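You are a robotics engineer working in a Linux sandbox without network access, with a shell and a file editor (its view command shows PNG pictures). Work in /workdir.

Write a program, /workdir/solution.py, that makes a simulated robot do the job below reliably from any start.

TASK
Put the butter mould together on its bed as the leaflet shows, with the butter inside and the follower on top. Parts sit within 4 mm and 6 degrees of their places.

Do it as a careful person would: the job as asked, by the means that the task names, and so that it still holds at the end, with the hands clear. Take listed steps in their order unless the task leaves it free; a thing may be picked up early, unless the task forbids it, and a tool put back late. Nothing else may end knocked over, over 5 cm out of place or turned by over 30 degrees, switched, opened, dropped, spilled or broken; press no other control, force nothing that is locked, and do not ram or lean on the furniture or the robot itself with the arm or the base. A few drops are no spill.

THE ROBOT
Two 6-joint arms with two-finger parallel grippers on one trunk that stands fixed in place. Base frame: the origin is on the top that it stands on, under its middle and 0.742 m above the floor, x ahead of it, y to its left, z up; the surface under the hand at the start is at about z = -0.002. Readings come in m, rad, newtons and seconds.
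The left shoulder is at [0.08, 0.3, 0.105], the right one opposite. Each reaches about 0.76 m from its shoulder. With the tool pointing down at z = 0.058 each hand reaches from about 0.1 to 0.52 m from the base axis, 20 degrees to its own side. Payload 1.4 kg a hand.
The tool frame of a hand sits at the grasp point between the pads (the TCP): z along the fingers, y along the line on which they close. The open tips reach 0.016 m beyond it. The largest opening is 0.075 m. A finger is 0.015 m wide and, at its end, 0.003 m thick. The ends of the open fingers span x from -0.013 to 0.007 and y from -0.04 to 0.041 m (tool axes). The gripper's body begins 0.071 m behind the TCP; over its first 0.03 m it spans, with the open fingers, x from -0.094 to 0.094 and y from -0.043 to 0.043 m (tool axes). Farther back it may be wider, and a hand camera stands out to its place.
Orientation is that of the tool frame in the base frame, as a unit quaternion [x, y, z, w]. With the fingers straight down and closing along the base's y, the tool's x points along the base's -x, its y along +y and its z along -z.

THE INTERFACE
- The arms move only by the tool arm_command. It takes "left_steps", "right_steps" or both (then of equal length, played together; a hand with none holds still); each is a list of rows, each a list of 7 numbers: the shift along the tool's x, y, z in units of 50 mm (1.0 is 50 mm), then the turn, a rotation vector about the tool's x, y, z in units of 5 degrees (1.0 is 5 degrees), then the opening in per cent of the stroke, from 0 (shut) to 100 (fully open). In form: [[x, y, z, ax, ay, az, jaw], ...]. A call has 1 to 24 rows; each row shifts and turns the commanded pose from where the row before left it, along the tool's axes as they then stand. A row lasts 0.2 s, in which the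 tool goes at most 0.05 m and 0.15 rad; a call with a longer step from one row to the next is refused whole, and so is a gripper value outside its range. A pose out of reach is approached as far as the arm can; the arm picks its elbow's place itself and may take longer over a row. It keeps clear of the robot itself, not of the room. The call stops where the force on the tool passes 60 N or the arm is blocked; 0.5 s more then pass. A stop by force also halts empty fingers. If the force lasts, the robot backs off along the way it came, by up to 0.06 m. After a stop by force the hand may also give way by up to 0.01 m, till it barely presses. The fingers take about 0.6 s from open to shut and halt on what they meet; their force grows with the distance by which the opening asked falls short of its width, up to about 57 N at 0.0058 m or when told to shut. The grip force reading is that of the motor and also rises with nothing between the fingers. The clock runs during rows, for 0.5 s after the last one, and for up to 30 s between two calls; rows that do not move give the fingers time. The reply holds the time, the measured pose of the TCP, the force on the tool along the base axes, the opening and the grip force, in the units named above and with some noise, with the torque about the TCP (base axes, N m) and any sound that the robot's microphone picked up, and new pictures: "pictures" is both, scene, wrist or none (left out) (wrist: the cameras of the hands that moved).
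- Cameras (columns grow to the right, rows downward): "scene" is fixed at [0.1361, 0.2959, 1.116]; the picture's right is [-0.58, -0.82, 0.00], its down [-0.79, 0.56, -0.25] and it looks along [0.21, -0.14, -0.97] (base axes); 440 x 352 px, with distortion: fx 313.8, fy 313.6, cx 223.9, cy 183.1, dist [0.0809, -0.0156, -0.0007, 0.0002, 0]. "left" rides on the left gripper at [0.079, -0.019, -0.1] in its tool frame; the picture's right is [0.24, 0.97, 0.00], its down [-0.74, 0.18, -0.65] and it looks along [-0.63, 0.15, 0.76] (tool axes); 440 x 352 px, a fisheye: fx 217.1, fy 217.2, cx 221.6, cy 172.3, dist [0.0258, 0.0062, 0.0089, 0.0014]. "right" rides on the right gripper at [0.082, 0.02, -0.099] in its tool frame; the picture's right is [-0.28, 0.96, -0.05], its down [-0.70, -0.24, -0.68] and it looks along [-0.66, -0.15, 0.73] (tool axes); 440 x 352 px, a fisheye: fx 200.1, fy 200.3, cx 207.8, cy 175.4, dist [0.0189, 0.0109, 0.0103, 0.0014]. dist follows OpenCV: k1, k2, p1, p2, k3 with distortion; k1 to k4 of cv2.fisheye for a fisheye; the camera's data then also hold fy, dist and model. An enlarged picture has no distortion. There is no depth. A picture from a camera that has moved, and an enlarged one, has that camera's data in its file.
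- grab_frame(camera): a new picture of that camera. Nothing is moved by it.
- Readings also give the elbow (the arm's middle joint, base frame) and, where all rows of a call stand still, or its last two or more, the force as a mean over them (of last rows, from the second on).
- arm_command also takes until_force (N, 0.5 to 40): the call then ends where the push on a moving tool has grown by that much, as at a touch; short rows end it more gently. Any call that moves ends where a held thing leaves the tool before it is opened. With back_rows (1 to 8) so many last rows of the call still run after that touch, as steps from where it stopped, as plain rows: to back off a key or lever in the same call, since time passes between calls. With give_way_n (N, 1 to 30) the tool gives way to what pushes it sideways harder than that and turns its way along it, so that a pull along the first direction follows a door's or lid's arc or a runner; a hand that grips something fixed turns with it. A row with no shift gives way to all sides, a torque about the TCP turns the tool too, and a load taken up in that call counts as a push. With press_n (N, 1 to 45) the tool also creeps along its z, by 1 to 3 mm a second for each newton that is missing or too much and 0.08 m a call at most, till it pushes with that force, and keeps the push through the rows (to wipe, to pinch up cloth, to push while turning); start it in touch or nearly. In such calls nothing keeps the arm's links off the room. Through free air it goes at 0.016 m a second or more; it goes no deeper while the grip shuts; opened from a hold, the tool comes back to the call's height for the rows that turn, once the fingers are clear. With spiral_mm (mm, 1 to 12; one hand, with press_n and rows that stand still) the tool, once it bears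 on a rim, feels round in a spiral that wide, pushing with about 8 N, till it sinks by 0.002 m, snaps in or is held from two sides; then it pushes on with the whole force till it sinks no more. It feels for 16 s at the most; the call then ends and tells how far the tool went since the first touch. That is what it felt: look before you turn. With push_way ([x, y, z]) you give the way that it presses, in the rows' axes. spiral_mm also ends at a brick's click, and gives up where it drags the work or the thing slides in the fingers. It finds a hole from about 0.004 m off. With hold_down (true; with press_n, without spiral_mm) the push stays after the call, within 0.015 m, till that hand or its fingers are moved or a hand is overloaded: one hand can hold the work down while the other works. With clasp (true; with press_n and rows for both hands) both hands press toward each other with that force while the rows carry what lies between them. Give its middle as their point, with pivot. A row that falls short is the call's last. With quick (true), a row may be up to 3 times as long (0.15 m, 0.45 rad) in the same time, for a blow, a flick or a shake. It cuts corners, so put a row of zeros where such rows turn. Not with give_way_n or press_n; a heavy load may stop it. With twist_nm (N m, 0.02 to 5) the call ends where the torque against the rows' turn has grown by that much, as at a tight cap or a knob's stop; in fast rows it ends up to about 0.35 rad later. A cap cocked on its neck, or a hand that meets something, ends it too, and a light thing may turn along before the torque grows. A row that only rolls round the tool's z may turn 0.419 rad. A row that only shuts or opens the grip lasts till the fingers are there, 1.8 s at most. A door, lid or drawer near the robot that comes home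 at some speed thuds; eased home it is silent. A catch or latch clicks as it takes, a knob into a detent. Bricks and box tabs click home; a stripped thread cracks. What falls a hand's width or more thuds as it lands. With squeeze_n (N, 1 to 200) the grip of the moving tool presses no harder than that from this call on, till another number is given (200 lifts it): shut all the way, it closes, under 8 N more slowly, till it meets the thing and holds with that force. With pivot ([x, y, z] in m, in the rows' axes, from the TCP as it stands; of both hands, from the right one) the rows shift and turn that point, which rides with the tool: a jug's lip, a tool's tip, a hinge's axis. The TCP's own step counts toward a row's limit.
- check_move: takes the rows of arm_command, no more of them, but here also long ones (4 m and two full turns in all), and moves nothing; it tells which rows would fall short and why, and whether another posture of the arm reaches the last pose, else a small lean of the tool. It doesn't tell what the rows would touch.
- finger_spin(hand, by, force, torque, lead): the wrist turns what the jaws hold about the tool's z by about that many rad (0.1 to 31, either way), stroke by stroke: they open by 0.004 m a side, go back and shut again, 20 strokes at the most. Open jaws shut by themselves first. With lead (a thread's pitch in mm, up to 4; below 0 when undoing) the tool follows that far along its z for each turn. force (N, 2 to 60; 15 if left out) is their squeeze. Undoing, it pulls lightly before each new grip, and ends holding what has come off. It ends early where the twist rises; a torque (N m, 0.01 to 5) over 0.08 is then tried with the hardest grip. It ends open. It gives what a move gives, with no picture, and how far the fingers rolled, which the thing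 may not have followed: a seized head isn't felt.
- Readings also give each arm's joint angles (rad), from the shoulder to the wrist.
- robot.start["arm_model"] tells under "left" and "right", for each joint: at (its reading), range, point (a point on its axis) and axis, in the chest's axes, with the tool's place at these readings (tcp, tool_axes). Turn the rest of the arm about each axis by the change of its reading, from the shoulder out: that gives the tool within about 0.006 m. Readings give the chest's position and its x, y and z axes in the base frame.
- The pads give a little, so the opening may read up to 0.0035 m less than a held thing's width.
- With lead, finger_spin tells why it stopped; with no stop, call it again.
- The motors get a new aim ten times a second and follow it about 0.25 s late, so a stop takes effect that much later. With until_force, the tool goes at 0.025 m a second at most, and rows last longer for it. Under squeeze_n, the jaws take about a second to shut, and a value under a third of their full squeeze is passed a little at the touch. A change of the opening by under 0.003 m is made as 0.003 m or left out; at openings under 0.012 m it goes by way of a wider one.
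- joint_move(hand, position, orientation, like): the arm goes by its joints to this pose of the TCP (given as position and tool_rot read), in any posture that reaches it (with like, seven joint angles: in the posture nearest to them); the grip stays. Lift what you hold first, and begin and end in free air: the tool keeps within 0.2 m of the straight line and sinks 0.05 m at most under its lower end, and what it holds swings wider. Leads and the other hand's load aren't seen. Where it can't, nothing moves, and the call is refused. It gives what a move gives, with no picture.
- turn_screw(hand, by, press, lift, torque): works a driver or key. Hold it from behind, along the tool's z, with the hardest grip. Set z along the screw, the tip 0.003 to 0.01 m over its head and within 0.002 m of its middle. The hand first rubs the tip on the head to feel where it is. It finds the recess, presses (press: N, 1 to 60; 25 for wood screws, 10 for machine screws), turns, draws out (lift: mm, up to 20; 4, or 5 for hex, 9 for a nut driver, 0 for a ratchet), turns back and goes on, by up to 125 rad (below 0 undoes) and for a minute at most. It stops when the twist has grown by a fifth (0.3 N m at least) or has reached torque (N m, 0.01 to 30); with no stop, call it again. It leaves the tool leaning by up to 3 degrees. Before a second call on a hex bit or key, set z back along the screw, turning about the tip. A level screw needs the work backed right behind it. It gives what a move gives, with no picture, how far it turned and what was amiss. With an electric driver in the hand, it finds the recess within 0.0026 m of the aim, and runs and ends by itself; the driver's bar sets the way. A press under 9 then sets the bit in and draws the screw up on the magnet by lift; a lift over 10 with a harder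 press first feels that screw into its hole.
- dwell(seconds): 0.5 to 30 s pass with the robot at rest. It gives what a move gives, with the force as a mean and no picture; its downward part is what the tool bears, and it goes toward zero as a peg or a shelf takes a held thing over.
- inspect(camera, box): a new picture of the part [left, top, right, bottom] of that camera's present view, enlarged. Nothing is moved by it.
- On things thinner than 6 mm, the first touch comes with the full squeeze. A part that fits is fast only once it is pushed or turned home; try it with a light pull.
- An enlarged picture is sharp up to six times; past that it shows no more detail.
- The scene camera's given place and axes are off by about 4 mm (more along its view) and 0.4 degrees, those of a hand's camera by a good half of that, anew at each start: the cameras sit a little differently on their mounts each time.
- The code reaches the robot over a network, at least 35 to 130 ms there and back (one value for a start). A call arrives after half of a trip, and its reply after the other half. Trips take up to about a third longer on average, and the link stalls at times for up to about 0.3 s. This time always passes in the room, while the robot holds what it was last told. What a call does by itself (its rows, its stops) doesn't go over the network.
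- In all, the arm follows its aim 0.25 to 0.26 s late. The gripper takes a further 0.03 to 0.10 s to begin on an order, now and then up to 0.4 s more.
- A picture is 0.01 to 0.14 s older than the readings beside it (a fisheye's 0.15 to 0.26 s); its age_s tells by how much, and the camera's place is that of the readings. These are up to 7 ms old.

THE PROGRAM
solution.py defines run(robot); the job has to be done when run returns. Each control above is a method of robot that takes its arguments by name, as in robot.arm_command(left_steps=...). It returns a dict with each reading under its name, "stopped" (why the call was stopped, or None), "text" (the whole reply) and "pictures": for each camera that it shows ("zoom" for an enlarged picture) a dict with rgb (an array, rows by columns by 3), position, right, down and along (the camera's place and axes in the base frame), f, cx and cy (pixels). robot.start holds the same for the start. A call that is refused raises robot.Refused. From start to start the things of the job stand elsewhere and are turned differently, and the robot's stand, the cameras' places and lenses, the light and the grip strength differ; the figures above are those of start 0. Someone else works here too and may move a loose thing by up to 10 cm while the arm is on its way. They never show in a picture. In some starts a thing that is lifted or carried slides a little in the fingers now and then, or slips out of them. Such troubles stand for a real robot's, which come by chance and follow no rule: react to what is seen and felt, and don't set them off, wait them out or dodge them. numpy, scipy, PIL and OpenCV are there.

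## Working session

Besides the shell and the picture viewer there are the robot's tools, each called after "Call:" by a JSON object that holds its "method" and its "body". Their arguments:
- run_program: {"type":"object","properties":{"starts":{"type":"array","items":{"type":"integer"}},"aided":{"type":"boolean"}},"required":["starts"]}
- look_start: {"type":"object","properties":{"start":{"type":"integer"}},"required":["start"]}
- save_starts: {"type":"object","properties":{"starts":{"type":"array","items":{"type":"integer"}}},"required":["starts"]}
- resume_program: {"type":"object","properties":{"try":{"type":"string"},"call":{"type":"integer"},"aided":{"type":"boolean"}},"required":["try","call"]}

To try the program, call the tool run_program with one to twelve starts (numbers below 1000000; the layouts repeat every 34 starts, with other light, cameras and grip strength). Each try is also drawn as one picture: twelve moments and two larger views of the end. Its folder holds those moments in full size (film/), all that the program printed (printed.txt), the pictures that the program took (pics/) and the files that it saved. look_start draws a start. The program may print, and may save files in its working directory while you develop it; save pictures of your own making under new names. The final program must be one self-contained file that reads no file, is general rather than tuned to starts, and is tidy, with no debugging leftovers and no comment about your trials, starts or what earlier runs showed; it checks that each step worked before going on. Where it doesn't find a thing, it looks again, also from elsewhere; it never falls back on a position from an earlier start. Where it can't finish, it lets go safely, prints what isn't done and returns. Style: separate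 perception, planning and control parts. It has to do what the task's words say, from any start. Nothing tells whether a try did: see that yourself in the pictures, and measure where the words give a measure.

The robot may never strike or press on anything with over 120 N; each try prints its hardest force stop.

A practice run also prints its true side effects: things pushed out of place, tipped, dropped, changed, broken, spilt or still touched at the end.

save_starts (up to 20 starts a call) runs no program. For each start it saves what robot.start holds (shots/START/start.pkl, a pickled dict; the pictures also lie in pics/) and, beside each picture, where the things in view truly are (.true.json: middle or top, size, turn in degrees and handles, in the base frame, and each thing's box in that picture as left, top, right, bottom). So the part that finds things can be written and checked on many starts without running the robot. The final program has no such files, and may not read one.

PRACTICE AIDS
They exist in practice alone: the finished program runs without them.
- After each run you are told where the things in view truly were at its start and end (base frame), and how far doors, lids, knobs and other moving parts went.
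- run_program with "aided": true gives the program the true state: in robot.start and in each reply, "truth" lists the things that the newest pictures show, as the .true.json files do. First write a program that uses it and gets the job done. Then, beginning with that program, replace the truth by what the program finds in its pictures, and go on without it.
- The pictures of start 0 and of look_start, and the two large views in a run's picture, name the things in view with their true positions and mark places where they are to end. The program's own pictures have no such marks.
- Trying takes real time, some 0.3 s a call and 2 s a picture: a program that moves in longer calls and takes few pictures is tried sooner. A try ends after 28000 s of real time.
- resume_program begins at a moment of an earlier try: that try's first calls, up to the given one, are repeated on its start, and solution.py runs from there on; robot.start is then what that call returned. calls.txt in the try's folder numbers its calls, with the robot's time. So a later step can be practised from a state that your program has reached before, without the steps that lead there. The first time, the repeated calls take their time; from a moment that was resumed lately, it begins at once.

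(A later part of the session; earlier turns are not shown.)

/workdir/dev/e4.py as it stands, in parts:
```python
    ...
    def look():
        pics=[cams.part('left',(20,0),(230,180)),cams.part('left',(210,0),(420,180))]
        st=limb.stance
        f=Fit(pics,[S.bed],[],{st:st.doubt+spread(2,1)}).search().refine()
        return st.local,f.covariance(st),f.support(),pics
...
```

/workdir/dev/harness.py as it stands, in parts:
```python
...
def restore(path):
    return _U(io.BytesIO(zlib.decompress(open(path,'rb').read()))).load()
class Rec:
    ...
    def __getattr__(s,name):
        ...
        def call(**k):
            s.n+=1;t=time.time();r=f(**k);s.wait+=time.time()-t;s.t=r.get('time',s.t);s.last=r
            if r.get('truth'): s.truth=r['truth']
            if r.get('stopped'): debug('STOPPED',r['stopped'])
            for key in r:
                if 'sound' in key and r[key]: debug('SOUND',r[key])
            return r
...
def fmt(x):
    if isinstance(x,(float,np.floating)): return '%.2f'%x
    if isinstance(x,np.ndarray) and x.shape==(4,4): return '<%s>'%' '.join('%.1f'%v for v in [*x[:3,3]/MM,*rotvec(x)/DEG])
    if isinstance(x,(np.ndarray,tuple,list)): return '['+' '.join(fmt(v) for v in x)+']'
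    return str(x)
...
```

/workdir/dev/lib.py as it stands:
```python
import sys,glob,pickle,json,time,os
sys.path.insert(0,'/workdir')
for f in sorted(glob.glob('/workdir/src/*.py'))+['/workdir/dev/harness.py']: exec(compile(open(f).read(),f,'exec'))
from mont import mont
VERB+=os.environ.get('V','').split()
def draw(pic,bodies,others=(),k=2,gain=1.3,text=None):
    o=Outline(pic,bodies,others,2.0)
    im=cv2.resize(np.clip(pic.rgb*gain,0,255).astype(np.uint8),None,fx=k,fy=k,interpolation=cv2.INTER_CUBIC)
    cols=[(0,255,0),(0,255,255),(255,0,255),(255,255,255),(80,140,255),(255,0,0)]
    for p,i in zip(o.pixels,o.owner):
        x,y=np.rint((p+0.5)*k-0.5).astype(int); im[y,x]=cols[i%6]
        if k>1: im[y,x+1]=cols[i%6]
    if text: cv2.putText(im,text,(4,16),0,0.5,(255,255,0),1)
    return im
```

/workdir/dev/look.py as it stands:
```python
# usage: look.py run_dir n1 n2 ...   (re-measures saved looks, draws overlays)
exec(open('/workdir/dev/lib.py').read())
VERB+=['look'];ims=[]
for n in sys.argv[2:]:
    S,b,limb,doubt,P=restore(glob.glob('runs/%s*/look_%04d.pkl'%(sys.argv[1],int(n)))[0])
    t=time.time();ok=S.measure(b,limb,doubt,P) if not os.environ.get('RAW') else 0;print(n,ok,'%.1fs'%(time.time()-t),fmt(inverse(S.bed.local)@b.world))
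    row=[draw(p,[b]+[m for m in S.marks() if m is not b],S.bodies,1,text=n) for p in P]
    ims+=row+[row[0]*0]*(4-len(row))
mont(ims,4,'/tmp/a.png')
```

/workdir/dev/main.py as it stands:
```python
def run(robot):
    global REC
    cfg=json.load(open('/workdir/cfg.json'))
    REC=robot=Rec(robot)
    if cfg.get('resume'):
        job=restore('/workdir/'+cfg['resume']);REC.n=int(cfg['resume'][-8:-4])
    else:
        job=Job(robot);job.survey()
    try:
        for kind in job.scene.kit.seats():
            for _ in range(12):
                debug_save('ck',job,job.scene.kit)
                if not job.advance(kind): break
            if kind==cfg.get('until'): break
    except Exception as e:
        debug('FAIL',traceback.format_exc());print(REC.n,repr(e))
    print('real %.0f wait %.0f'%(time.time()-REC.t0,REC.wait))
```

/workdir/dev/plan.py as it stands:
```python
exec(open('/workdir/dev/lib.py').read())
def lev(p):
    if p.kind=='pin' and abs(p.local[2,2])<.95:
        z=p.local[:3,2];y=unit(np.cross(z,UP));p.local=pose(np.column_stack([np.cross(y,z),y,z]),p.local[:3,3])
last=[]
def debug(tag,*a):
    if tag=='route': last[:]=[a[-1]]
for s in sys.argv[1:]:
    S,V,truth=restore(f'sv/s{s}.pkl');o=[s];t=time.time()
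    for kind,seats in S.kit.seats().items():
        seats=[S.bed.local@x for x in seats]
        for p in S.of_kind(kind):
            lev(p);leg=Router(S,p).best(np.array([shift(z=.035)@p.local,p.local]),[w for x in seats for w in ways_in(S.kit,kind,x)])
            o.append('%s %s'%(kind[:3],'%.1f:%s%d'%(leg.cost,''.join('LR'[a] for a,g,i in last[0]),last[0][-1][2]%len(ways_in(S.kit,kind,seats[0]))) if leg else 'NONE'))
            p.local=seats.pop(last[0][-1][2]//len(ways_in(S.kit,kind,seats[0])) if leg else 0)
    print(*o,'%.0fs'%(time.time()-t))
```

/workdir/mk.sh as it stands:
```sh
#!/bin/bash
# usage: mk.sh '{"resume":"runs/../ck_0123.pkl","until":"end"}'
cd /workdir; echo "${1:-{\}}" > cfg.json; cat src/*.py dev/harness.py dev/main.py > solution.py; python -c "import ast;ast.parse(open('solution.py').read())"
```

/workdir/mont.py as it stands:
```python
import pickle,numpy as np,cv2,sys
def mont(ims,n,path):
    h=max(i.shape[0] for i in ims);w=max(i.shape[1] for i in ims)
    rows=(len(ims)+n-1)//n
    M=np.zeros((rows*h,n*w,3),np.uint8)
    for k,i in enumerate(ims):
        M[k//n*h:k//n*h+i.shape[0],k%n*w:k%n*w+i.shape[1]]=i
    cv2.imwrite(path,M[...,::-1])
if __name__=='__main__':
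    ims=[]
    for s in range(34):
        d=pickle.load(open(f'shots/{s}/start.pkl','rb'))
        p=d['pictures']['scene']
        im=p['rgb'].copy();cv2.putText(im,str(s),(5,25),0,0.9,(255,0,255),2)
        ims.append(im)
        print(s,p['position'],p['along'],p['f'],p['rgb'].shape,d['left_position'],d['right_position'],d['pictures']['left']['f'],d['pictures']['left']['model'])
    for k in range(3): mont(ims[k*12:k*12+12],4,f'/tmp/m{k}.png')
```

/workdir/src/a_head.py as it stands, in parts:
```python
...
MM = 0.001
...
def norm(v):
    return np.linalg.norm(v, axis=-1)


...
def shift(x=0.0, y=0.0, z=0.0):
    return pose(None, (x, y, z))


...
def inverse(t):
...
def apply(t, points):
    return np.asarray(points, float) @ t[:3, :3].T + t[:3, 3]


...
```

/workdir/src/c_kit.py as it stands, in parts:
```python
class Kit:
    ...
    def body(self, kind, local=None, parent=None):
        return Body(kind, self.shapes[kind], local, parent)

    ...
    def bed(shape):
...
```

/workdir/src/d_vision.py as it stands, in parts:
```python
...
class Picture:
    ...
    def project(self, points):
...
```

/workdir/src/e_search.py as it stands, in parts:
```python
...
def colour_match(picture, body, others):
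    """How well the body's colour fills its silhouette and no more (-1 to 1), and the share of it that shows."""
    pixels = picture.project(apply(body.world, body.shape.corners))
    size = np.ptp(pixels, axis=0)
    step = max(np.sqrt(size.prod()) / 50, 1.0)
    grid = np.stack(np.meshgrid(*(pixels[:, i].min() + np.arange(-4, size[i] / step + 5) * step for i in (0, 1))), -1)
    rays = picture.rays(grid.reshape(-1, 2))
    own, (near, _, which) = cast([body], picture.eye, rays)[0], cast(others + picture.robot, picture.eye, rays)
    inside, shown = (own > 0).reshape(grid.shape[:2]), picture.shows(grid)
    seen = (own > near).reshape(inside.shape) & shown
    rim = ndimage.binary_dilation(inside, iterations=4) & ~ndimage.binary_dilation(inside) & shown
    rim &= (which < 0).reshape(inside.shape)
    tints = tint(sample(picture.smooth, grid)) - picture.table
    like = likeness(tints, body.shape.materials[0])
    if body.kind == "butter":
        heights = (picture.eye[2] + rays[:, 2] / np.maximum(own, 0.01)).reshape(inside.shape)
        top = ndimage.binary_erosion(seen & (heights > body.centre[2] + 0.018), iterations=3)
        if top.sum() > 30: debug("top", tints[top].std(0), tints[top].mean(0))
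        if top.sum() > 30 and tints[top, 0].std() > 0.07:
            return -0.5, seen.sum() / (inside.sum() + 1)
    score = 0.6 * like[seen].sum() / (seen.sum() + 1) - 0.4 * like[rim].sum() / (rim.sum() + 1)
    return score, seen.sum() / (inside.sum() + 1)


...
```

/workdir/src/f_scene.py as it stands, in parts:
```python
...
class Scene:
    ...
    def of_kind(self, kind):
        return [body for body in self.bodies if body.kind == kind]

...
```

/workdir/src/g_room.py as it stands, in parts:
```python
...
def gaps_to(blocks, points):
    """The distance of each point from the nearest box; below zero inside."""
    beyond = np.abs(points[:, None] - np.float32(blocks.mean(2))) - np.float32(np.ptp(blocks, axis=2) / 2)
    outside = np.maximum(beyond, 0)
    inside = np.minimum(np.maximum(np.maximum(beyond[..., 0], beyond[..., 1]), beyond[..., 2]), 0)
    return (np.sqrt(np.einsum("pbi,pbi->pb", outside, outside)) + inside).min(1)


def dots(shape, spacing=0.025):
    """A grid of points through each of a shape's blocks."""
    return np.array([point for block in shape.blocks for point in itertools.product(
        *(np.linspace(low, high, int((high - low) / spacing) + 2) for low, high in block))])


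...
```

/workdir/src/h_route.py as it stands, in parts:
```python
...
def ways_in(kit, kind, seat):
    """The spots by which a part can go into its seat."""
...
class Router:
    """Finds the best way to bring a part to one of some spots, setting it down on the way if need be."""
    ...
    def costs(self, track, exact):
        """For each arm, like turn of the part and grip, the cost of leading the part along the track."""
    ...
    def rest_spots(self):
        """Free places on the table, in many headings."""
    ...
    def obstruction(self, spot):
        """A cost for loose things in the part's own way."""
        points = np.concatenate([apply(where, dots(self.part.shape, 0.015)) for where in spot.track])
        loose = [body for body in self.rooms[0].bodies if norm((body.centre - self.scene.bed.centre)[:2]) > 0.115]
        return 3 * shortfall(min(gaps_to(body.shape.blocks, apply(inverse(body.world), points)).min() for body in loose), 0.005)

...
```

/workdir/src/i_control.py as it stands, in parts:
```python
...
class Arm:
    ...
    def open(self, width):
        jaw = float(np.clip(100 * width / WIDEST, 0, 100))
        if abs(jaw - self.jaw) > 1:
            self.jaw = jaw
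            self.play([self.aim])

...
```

View /tmp/a.png

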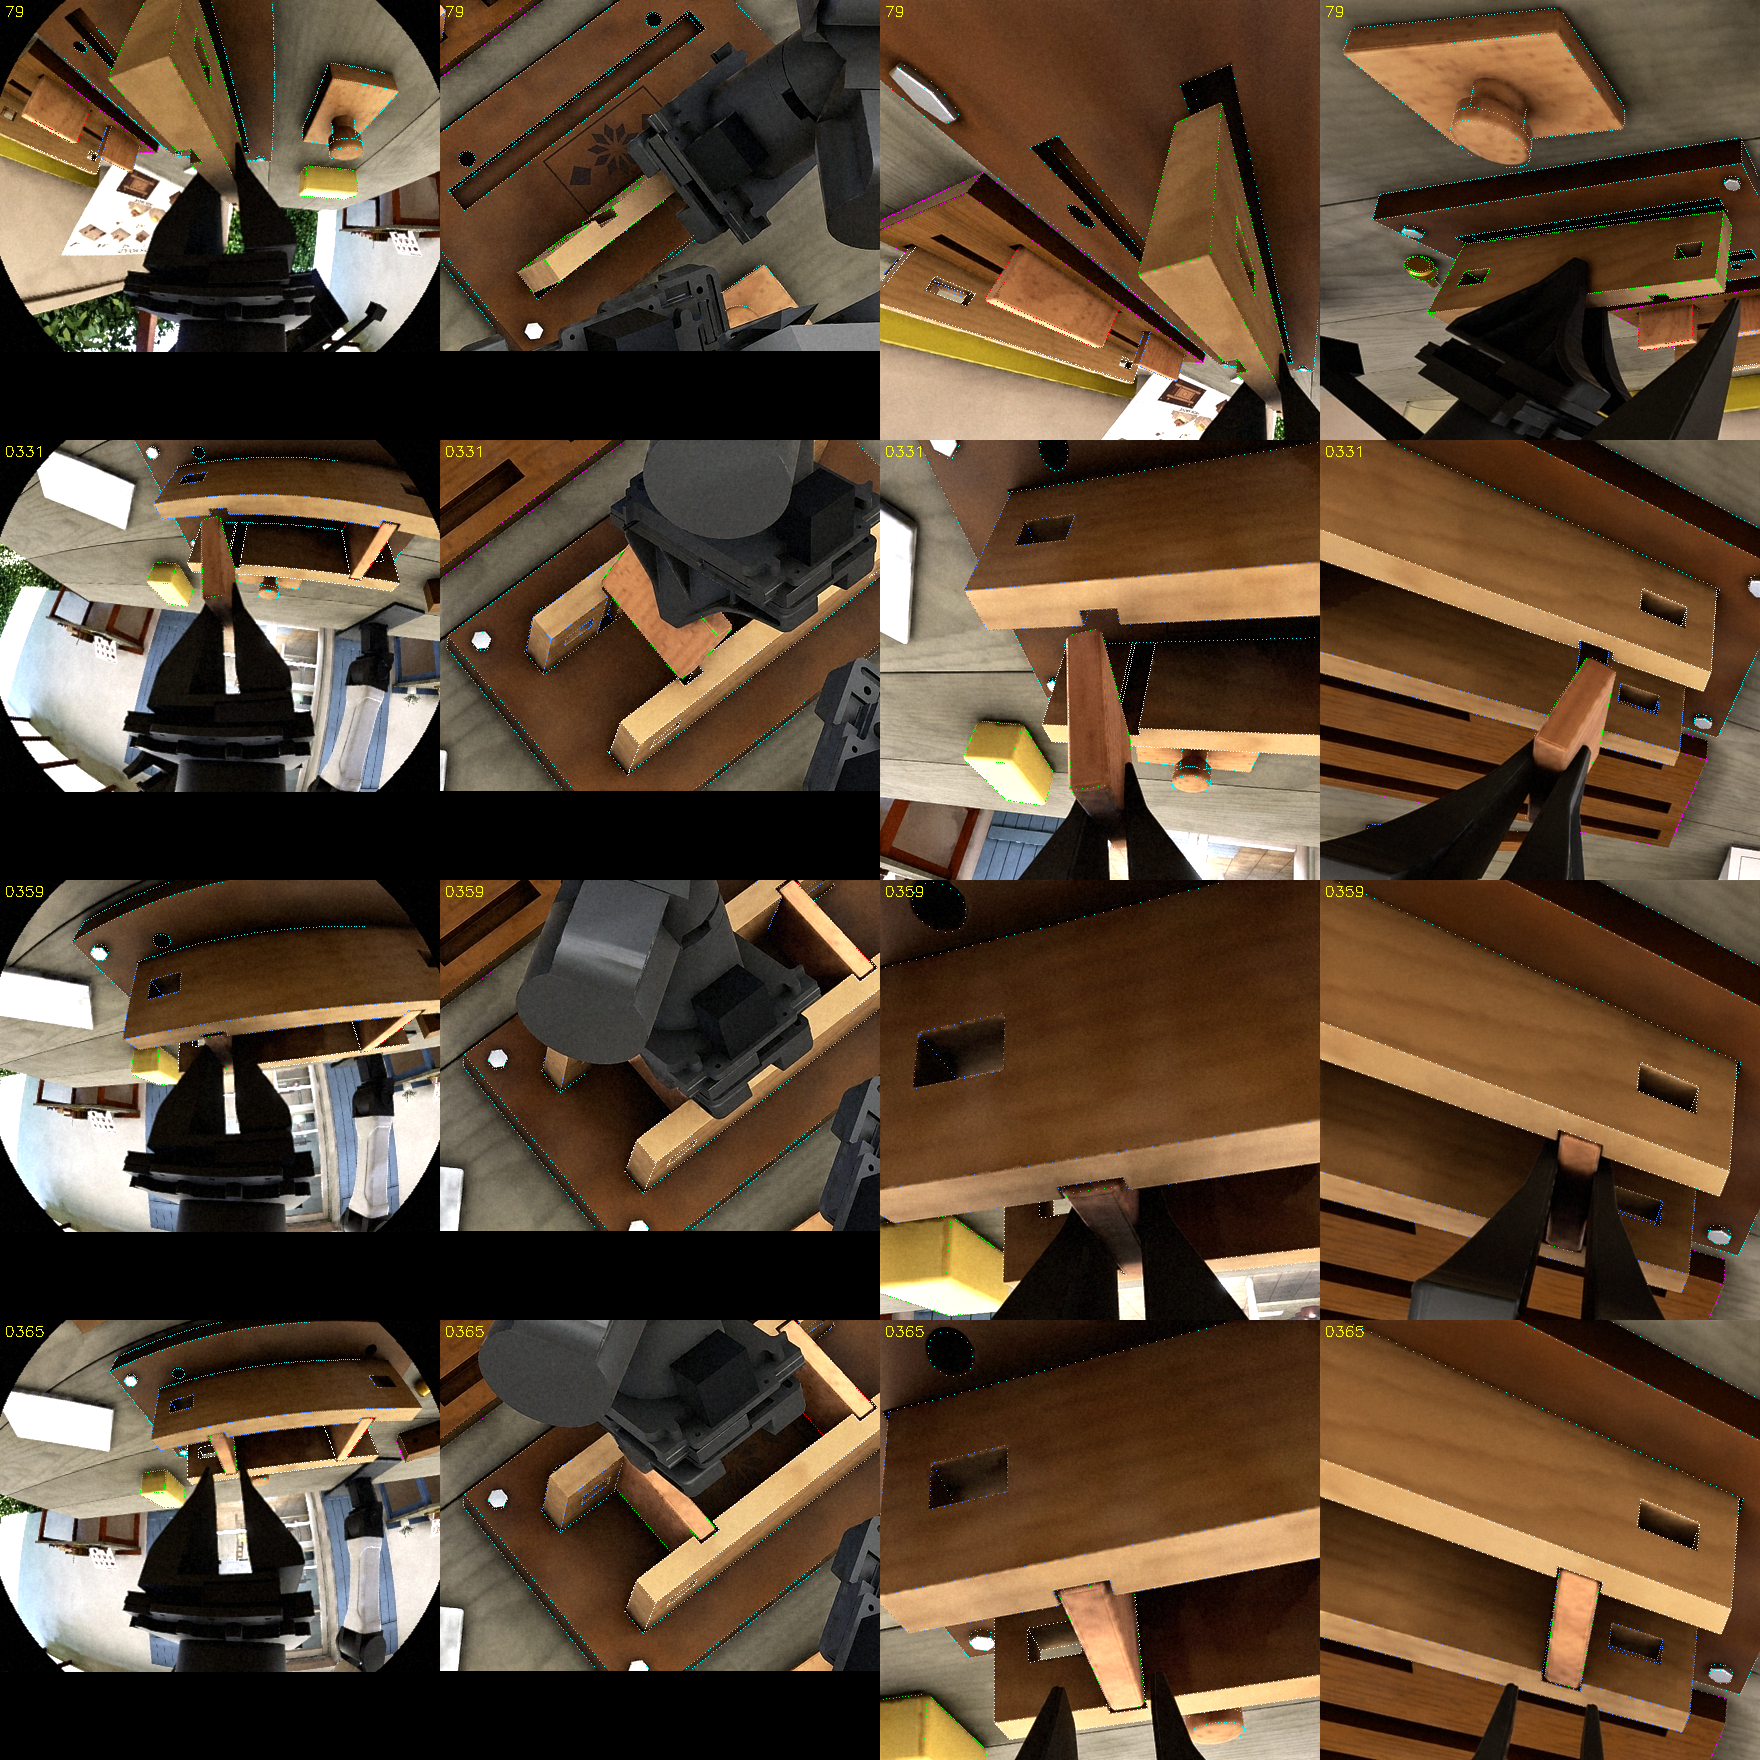

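```bash
cd /workdir && sed -i 's/s.n+=1;t=time.time();r=f(\*\*k);/t=time.time();r=f(**k);s.n+=1;/' dev/harness.py && ./mk.sh '{"resume":"runs/012_start131/ck_0365.pkl"}'
```

```text
(no output)
```

Call:
{"method": "resume_program", "body": {"try": "012_start131", "call": 365, "aided": true}}

```text
start 131: the program ran to its end; ended at 705 s after 354 calls; force stops 0; side effects: bm butter is still touched; picture: runs/013_start131/film.png
truly, at the start (base frame, m): long mould side middle [0.399, -0.127, 0.028], turned -168.0 degrees; short mould end middle [0.436, -0.06, 0.024], turned 12.0 degrees; tie bar middle [0.404, -0.267, 0.004], turned -57.0 degrees; brass pin middle [0.158, -0.002, -0.001], turned 150.0 degrees; long mould side middle [0.408, -0.172, 0.028], turned -168.0 degrees; short mould end middle [0.336, -0.082, 0.024], turned 12.0 degrees; tie bar middle [0.137, -0.219, 0.004], turned -166.0 degrees; brass pin middle [0.227, -0.062, -0.001], turned -95.0 degrees; butter pat middle [0.505, 0.257, 0.014], turned -80.0 degrees; knobbed follower middle [0.341, 0.184, 0.017], turned -172.0 degrees; board holder middle [0.397, -0.122, 0.001], turned -168.0 degrees; marble slab middle [0.588, 0.058, -0.003], turned 148.0 degrees; pin holder middle [0.066, 0.097, 0.013], turned -141.0 degrees; butter mould leaflet middle [0.802, -0.186, 0.129], turned -163.0 degrees
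truly, at the end (base frame, m): long mould side middle [0.337, 0.085, 0.036], turned -169.0 degrees; short mould end middle [0.396, 0.062, 0.04], turned 101.0 degrees; tie bar middle [0.269, 0.036, 0.045], turned -168.0 degrees; brass pin middle [0.279, -0.014, 0.032], turned 101.0 degrees; long mould side middle [0.351, 0.018, 0.036], turned 12.0 degrees; short mould end middle [0.291, 0.04, 0.04], turned 101.0 degrees; tie bar middle [0.418, 0.067, 0.045], turned -169.0 degrees; brass pin middle [0.428, 0.016, 0.032], turned -168.0 degrees; butter pat middle [0.504, 0.257, 0.045], turned -80.0 degrees; knobbed follower middle [0.341, 0.184, 0.017], turned -172.0 degrees; board holder middle [0.396, -0.122, 0.001], turned -168.0 degrees; marble slab middle [0.588, 0.058, -0.003], turned 148.0 degrees; pin holder middle [0.066, 0.097, 0.013], turned -141.0 degrees
719 Trouble('the butter is not where it was')
real 439 wait 399
```

```bash
cd /workdir; grep -E "placed|released|wiggle|STOP|SOUND|pushed|shut|REFU|route" runs/013_start131/log.txt; grep -B9 FAIL runs/013_start131/log.txt | cut -c1-170; grep "look pin" runs/013_start131/log.txt | cut -c1-100
```

```text
365 1 route bar 1.22 16 5 [[0 29 2]]
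365 1 route bar 7.38 16 1 [[1 77 15]]
365 1 route bar 3.78 732 8 [[1 33 655] [0 31 10]]
383 20 shut 23.40 53.80
388 25 route bar 0.89 16 5 [[0 89 2]]
422 68 placed bar [-0.04 0.28 -0.98] 1.49
427 73 released bar [[[-11.34 0.90 -1.09] 2.37]]
427 73 route bar 0.51 1 1 [[0 10 0]]
431 79 shut 0.00 39.00
451 101 pushed [-2.42 0.85 0.06 -0.19 -0.25 0.09]
451 101 route bar 7.37 8 1 [[1 77 7]]
451 101 route bar 3.94 728 5 [[1 31 379] [0 31 2]]
468 122 shut 23.40 53.20
474 128 route bar 3.63 728 7 [[1 89 620] [0 27 0]]
502 159 placed bar [-0.84 0.52 -0.55] 0.44
508 164 released bar []
508 165 route bar 1.53 8 2 [[0 27 0]]
527 186 shut 23.40 53.50
532 192 route bar 0.26 8 1 [[0 89 0]]
576 259 placed bar [0.26 0.13 0.53] 0.92
582 265 released bar [[[0.58 0.06 1.05] 0.51]]
582 266 route pin 2.09 8 8 [[1 12 2]]
582 266 route pin 3.18 8 8 [[0 33 7]]
603 292 shut 15.30 53.60
607 296 route pin 1.61 8 6 [[1 49 1]]
625 326 wiggle [0.84 -1.38 -2.93 0.39 0.53 -0.22] [-1.00 -0.60 -0.60]
635 337 placed pin [0.08 -0.71 -0.15] 0.26
641 342 released pin [[[0.28 -1.02 0.80] 2.18]]
641 343 route pin 3.31 4 4 [[0 33 3]]
658 365 shut 15.00 54.70
663 370 route pin 1.65 4 4 [[0 49 3]]
692 410 placed pin [-0.46 -0.22 -2.15] 1.92
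698 416 released pin [[[-0.54 0.65 0.51] 0.77]]
698 416 route butter 2.49 5 5 [[0 22 4]]
714 434 shut 47.40 4.10
698 416 lookout right 0 0.31 [0.18 0.27 1.41 1.41 -0.72 0.93]
698 416 travel left [-0.01 0.74 0.95 1.40 0.35 1.38]
703 424 look butter  4 0.67 475 0.83 0.99 all 0.58 body [-0.44 0.03 0.42 0.69 0.20 0.22] hand [0.02 0.14 0.02 0.01 -0.04 -0.06]
706 427 glide [0.98 0.61 1.42 0.06 -0.30 0.16] [0.48 -1.59 3.82 0.15 -0.40 0.02] [-0.20 0.20 -1.10]
709 429 look butter  3 0.67 476 -0.50 1.00 all 0.59 body [0.29 -0.17 0.09 -0.08 0.04 -0.04] hand [1.20 -0.06 -0.65 0.00 0.01 -0.15]
712 431 glide [0.38 -0.49 0.70 -0.16 -0.03 0.04] [-1.04 -0.48 -7.89 -0.17 1.10 -0.46] [-0.80 0.10 -0.10]
714 434 shut 47.40 4.10
716 437 glide [1.15 -0.40 4.12 0.15 -0.66 -0.07] [3.75 -0.30 8.00 -0.02 -1.42 -0.10] [-0.40 -0.30 -2.20]
719 439 look butter held 3 0.44 401 -0.50 0.99 all 0.48 body [2.73 -0.39 -1.96 -0.32 -1.65 -1.32] hand [1.24 -0.01 -1.49 -0.09 0.13 -0.07]
719 439 FAIL Traceback (most recent call last):
590 281 look pin  3 0.63 334 0.86 1.00 all 0.57 body [-0.79 -0.32 -0.00 -0.15 -1.14 -0.03] hand [1.6
595 285 look pin  3 0.64 341 0.78 1.00 all 0.58 body [0.04 0.00 -0.01 0.03 -0.25 -0.00] hand [-0.16 
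607 296 look pin held 3 0.59 303 0.77 0.90 all 0.53 body [-0.44 0.44 0.84 -0.18 2.07 -0.10] hand [0.
613 309 look pin held 4 0.45 353 0.48 0.90 all 0.52 body [0.31 -0.33 0.13 0.02 -1.58 -0.01] hand [-0
621 318 look pin held 4 0.47 385 0.39 0.90 all 0.52 body [-0.17 0.04 0.03 -0.48 1.44 -0.08] hand [-0
635 337 look pin held 4 0.50 318 -0.28 0.75 all 0.52 body [0.93 -0.06 -0.41 -0.12 -1.46 0.02] hand [
641 342 look pin  4 0.54 469 0.14 0.77 all 0.52 body [-0.29 0.35 0.79 0.26 2.38 2.25] hand [-0.78 0.
649 356 look pin  3 0.55 398 0.72 1.00 all 0.53 body [0.83 -0.90 0.67 0.24 1.23 -0.19] hand [-0.45 -
655 362 look pin  3 0.53 410 0.84 1.00 all 0.56 body [-0.08 -0.00 0.14 0.07 0.10 0.81] hand [0.99 0.
663 370 look pin held 3 0.62 233 0.77 0.91 all 0.54 body [0.43 0.42 -0.83 -0.47 0.50 -0.15] hand [0.
669 383 look pin held 4 0.46 302 -0.03 0.91 all 0.58 body [0.06 0.01 0.24 -0.07 0.12 0.05] hand [0.4
675 389 look pin held 4 0.52 297 -0.07 0.91 all 0.56 body [0.04 -0.08 0.07 0.06 -0.88 0.14] hand [-0
692 410 look pin held 4 0.50 278 -0.07 0.91 all 0.56 body [-0.06 0.01 -0.31 -0.23 0.25 0.16] hand [-
698 416 look pin  4 0.52 459 0.11 0.97 all 0.56 body [-0.13 0.01 0.51 1.15 -0.14 1.30] hand [0.22 0.
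```

```bash
cd /workdir && python - <<'EOF'
s=open('src/e_search.py').read()
s=s.replace('''    if body.kind == "butter":
''','''    if body.kind == "butter" and norm(picture.eye - body.centre) > 0.22:      # unlike wood, its top is plain
''')
open('src/e_search.py','w').write(s)
EOF
./mk.sh '{"resume":"runs/013_start131/ck_0698.pkl"}'; grep -n "^698\|^1 " runs/013_start131/calls.txt; tail -1 runs/013_start131/calls.txt
```

```text
1:1 4.3 s arm_command
698:698 683.8 s inspect
719 705.3 s inspect
```

Call:
{"method": "resume_program", "body": {"try": "013_start131", "call": 698, "aided": true}}

```text
start 131: the program ran to its end; ended at 797 s after 121 calls; force stops 0; side effects: none; picture: runs/014_start131/film.png
truly, at the start (base frame, m): long mould side middle [0.399, -0.127, 0.028], turned -168.0 degrees; short mould end middle [0.436, -0.06, 0.024], turned 12.0 degrees; tie bar middle [0.404, -0.267, 0.004], turned -57.0 degrees; brass pin middle [0.158, -0.002, -0.001], turned 150.0 degrees; long mould side middle [0.408, -0.172, 0.028], turned -168.0 degrees; short mould end middle [0.336, -0.082, 0.024], turned 12.0 degrees; tie bar middle [0.137, -0.219, 0.004], turned -166.0 degrees; brass pin middle [0.227, -0.062, -0.001], turned -95.0 degrees; butter pat middle [0.505, 0.257, 0.014], turned -80.0 degrees; knobbed follower middle [0.341, 0.184, 0.017], turned -172.0 degrees; board holder middle [0.397, -0.122, 0.001], turned -168.0 degrees; marble slab middle [0.588, 0.058, -0.003], turned 148.0 degrees; pin holder middle [0.066, 0.097, 0.013], turned -141.0 degrees; butter mould leaflet middle [0.802, -0.186, 0.129], turned -163.0 degrees
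truly, at the end (base frame, m): long mould side middle [0.337, 0.086, 0.036], turned -168.0 degrees; short mould end middle [0.397, 0.062, 0.04], turned 102.0 degrees; tie bar middle [0.269, 0.037, 0.045], turned -168.0 degrees; brass pin middle [0.279, -0.014, 0.032], turned 101.0 degrees; long mould side middle [0.351, 0.018, 0.036], turned 12.0 degrees; short mould end middle [0.291, 0.041, 0.04], turned 101.0 degrees; tie bar middle [0.418, 0.067, 0.045], turned -169.0 degrees; brass pin middle [0.428, 0.016, 0.032], turned -168.0 degrees; knobbed follower middle [0.344, 0.052, 0.081], turned -169.0 degrees; board holder middle [0.396, -0.122, 0.001], turned -168.0 degrees; pin holder middle [0.066, 0.097, 0.013], turned -141.0 degrees; marble slab middle [0.588, 0.058, -0.003], turned 148.0 degrees
real 171 wait 152
```

```bash
cd /workdir; grep -vE "glide|lookout|travel|ease" runs/014_start131/log.txt | cut -c1-170 | head -50
```

```text
698 1 route butter 2.49 5 5 [[0 22 4]]
698 1 LEG butter  left 2.49 <-3.7 0.0 44.2 0.0 160.0 0.0> <514.8 259.6 -4.0 -0.6 0.4 -79.9> <353.2 55.3 49.4 0.0 0.0 11.4>
703 9 look butter  4 0.66 474 0.85 0.99 all 0.57 body [-0.49 -0.05 0.37 0.71 0.18 0.26] hand [0.11 0.19 -0.01 0.04 -0.00 -0.02]
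709 14 look butter  3 0.66 484 0.84 1.00 all 0.59 body [0.24 -0.02 0.07 -0.10 -0.01 -0.06] hand [1.31 0.13 -0.60 -0.02 0.03 -0.17]
715 21 shut 47.10 5.00
720 27 look butter held 3 0.43 410 0.86 0.99 all 0.48 body [2.49 -0.01 -2.29 -0.33 -2.00 -1.34] hand [1.06 -0.17 -2.01 -0.14 0.12 0.00]
720 27 route butter 1.18 5 5 [[0 54 4]]
720 27 LEG butter held left 1.18 <-4.2 -0.3 46.1 -1.9 162.1 0.5> <515.2 259.6 29.7 -1.7 -0.9 -81.1> <353.2 55.3 49.4 0.0 0.0 11.4>
727 42 look butter held 4 0.45 404 0.68 0.99 all 0.56 body [0.14 0.06 -0.08 -0.17 -0.67 0.08] hand [-0.74 0.57 0.34 0.07 0.00 -0.14]
735 53 look butter held 4 0.46 405 0.84 0.99 all 0.55 body [-0.07 -0.03 0.06 -0.00 0.17 0.01] hand [0.17 0.02 -0.10 0.01 0.08 -0.05]
749 74 look butter held 4 0.43 269 0.61 0.91 all 0.50 body [1.15 0.34 -0.87 0.45 -0.03 0.37] hand [-0.15 0.27 0.00 0.00 0.13 -0.10]
749 74 placed butter [1.51 1.00 -2.31] 0.87
755 82 look butter  4 0.72 237 0.55 0.72 all 0.55 body [-3.62 -0.57 -0.10 0.43 0.41 0.05] hand [-0.00 0.95 -0.23 -0.03 0.06 -0.03]
755 83 route follower 0.17 4 1 [[0 28 0]]
755 83 LEG follower  left 0.17 <3.2 -1.8 48.8 -166.5 44.6 29.4> <350.5 187.4 -3.8 -0.3 -0.8 -171.8> <353.1 55.7 58.6 -0.0 -0.0 -168.6>
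762 93 look follower  4 0.49 887 0.89 1.00 all 0.55 body [-0.79 -0.08 -0.42 -0.52 0.66 -0.24] hand [-0.39 -0.44 -0.28 0.01 0.12 0.10]
767 98 look follower  3 0.50 723 0.86 1.00 all 0.56 body [0.16 -0.03 0.18 -0.16 0.06 0.00] hand [0.10 0.85 -0.11 -0.11 0.12 -0.07]
772 105 shut 26.40 55.50
776 109 look follower held 3 0.58 625 0.84 0.98 all 0.57 body [0.20 -0.39 0.41 -0.11 -0.12 -0.09] hand [-0.28 -0.25 0.30 -0.06 0.01 0.21]
776 109 route follower 0.09 4 1 [[0 132 0]]
776 109 LEG follower held left 0.09 <3.0 -1.5 47.9 -166.5 44.6 29.6> <349.4 187.6 28.0 -0.5 0.8 -172.3> <353.1 55.7 58.6 -0.0 -0.0 -168.6>
781 118 look follower held 4 0.46 724 0.79 0.98 all 0.52 body [0.23 0.01 0.10 0.11 -0.10 0.06] hand [-0.67 0.50 -0.00 0.06 0.05 -0.03]
787 126 look follower held 4 0.40 736 0.75 0.98 all 0.50 body [-0.09 0.00 -0.12 0.02 0.09 -0.10] hand [0.41 -0.63 0.02 -0.07 0.07 0.08]
813 164 look follower held 4 0.30 493 0.67 0.94 all 0.52 body [-0.95 -0.09 0.04 -0.69 1.21 0.02] hand [0.32 -0.46 0.02 0.07 0.01 -0.05]
813 164 placed follower [-0.92 0.55 0.08] 1.43
819 171 look follower  4 0.27 770 0.72 0.98 all 0.49 body [-1.62 0.12 -0.67 -0.22 2.91 0.70] hand [0.17 0.39 -0.23 -0.04 0.10 -0.08]
```

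```bash
cd /workdir && python dev/look.py 014 735 755 819
```

```text
look butter held 4 0.46 405 0.84 0.99 all 0.55 body [-0.07 -0.03 0.06 -0.00 0.17 0.01] hand [0.17 0.02 -0.10 0.01 0.08 -0.05]
735 True 0.9s <-0.0 -0.1 57.8 -0.7 0.0 179.7>
look butter  4 0.72 237 0.55 0.72 all 0.55 body [-3.62 -0.57 -0.10 0.43 0.41 0.05] hand [-0.00 0.95 -0.23 -0.03 0.06 -0.03]
755 True 0.9s <2.1 -0.6 -0.1 0.6 -1.5 -179.2>
look follower  4 0.27 770 0.72 0.98 all 0.49 body [-1.62 0.12 -0.67 -0.22 2.91 0.70] hand [0.17 0.39 -0.23 -0.04 0.10 -0.08]
819 True 1.0s <-3.1 0.1 42.0 -0.7 4.2 1.0>
```

View /tmp/a.png

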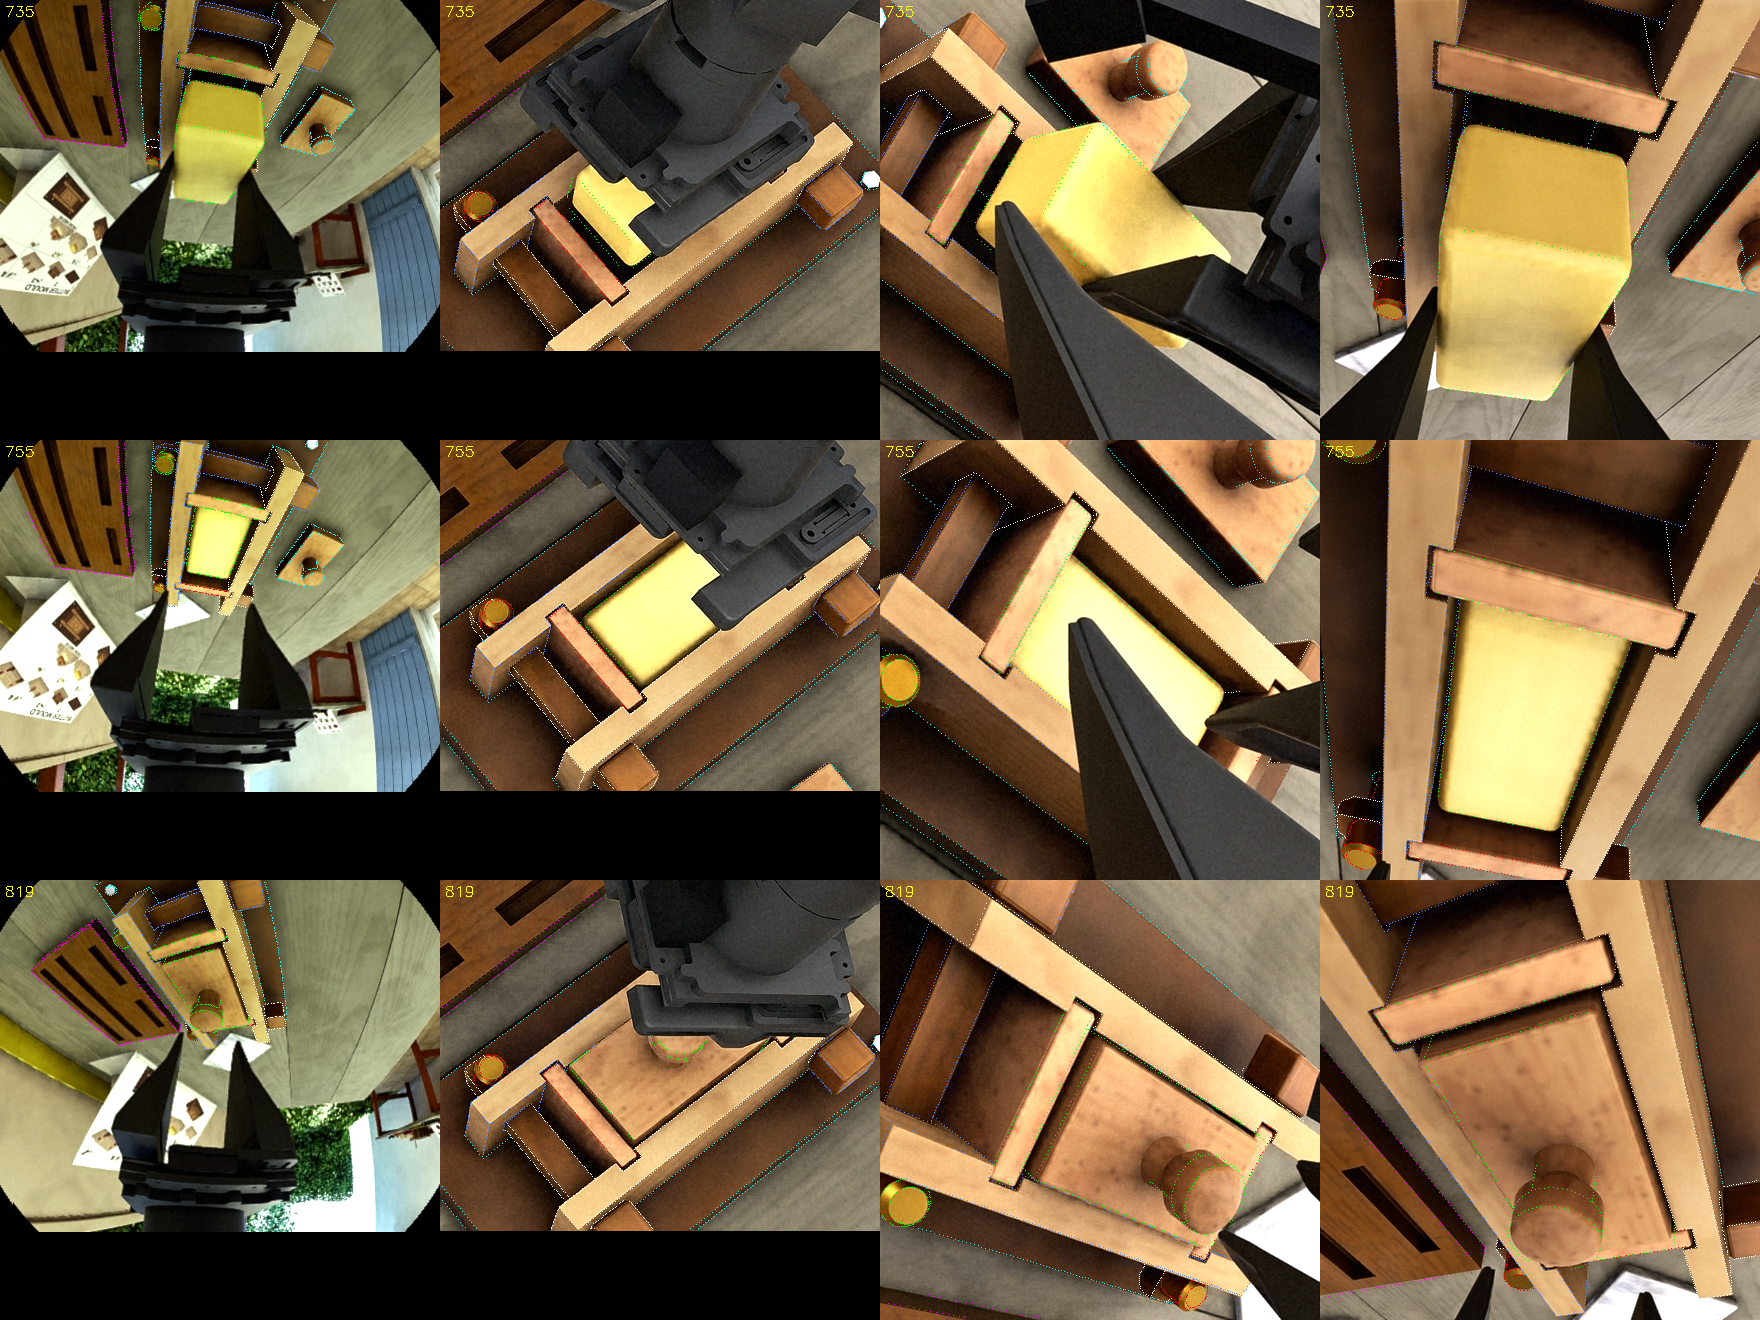

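```bash
cd /workdir && export OMP_NUM_THREADS=1 OPENBLAS_NUM_THREADS=1
cat > dev/why.py <<'EOF'
exec(open('/workdir/dev/lib.py').read())
def why(S,p,src,goals):
    R=Router(S,p);f=lambda c:'%d/%s'%(np.isfinite(c).sum(),fmt(c.min((1,2))))
    print(p.kind,fmt(p.world),'src',f(R.costs(src,False)),f(R.costs(src,True)),'goals',[fmt(R.costs(g.track,True).min((1,2))+R.obstruction(g)) for g in goals][:16],'rests',len(R.rest_spots()))
    print('  near',[(b.kind,round(gaps_to(b.shape.blocks,apply(inverse(b.world)@p.world,dots(p.shape,.008))).min()/MM)) for b in R.rooms[0].bodies if gaps_to(b.shape.blocks,apply(inverse(b.world)@p.world,dots(p.shape))).min()<.04])
if __name__=='__main__':
  ims=[]
  for a in sys.argv[1:]:
    s,k=a.split(':');S,V,truth=restore(f'sv/s{s}.pkl')
    p=V[0];im=p.rgb.copy()
    for u in p.project(np.pad(S.cells[S.bare>.6],((0,0),(0,1)),constant_values=S.level)): cv2.circle(im,tuple(np.int32(u)),1,(0,255,0),-1)
    c=np.int32(np.clip(p.project(S.bed.centre),[450,360],p.size-[450,360]));ims.append(cv2.resize(im[c[1]-360:c[1]+360,c[0]-450:c[0]+450],None,fx=.6,fy=.6,interpolation=cv2.INTER_AREA))
    for kind,seats in S.kit.seats().items():
        seats=[S.bed.local@x for x in seats]
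        if kind==k:
            for p in S.of_kind(kind): why(S,p,np.array([shift(z=.035)@p.local,p.local]),[w for x in seats for w in ways_in(S.kit,kind,x)])
            break
        for p,x in zip(S.of_kind(kind),seats): p.local=x
  mont(ims,3,'/tmp/a.png')
EOF
python dev/why.py 126:side 121:side 132:bar 132:butter 104:butter 112:butter
```

```text
side <568.7 -248.8 1.2 0.0 0.1 -82.4> src 0/[inf inf] 0/[inf inf] goals ['[0.24 0.00]', '[0.34 0.02]', '[0.26 0.00]', '[0.34 0.02]', '[0.53 0.15]', '[0.34 0.00]', '[0.49 0.16]', '[0.34 0.00]'] rests 596
  near [('holder', -5), ('side', 32)]
side <614.9 -242.7 1.2 0.0 0.1 -82.4> src 0/[inf inf] 0/[inf inf] goals ['[0.24 0.00]', '[0.34 0.02]', '[0.26 0.00]', '[0.34 0.02]', '[0.53 0.15]', '[0.34 0.00]', '[0.49 0.16]', '[0.34 0.00]'] rests 596
  near [('holder', -5), ('side', 32)]
side <576.9 246.5 -0.2 0.1 -0.4 -116.2> src 6/[0.86 inf] 5/[0.97 inf] goals ['[0.00 0.34]', '[0.04 0.19]', '[0.00 0.34]', '[0.03 0.19]', '[0.11 0.19]', '[0.00 0.19]', '[0.12 0.19]', '[0.00 0.21]'] rests 312
  near [('holder', -5), ('side', 31)]
side <618.4 226.2 0.0 0.1 -0.4 -116.2> src 0/[inf inf] 0/[inf inf] goals ['[0.00 0.34]', '[0.04 0.19]', '[0.00 0.34]', '[0.03 0.19]', '[0.11 0.19]', '[0.00 0.19]', '[0.12 0.19]', '[0.00 0.21]'] rests 312
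  near [('holder', -5), ('side', 31)]
bar <175.1 122.9 -3.5 -0.6 0.1 38.1> src 81/[0.00 0.02] 35/[0.02 0.02] goals ['[0.21 inf]', '[0.21 inf]', '[0.09 10.10]', '[0.09 9.50]', '[0.09 2.20]', '[0.09 1.60]', '[0.02 1.37]', '[0.02 1.10]', '[0.21 8.92]', '[0.21 5.00]', '[0.02 1.03]', '[0.02 0.41]', '[0.00 0.96]', '[0.00 0.35]', '[0.00 0.12]', '[0.00 0.09]'] rests 250
  near [('bed', 28)]
bar <63.9 -44.8 -3.8 0.4 -0.1 -92.3> src 82/[0.00 0.00] 0/[inf inf] goals ['[0.21 inf]', '[0.21 inf]', '[0.09 10.10]', '[0.09 9.50]', '[0.09 2.20]', '[0.09 1.60]', '[0.02 1.37]', '[0.02 1.10]', '[0.21 8.92]', '[0.21 5.00]', '[0.02 1.03]', '[0.02 0.41]', '[0.00 0.96]', '[0.00 0.35]', '[0.00 0.12]', '[0.00 0.09]'] rests 130
  near [('robot', 19), ('robot', 0)]
butter <621.4 -173.7 -3.4 4.3 1.5 78.2> src 0/[inf inf] 0/[inf inf] goals ['[8.15 6.15]', '[3.54 2.17]', '[0.75 0.35]', '[0.09 0.17]', '[0.09 0.18]'] rests 125
  near [('leaflet', 22)]
butter <684.7 -48.1 -3.0 0.7 -1.6 4.6> src 0/[inf inf] 0/[inf inf] goals ['[8.40 8.59]', '[3.67 4.50]', '[0.93 1.32]', '[0.19 0.37]', '[0.19 0.36]'] rests 337
  near []
butter <645.3 309.0 -3.6 -2.4 -2.1 54.2> src 0/[inf inf] 0/[inf inf] goals ['[6.19 9.62]', '[2.21 5.54]', '[0.46 2.36]', '[0.36 1.40]', '[0.36 1.26]'] rests 360
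  near [('leaflet', 30)]
```

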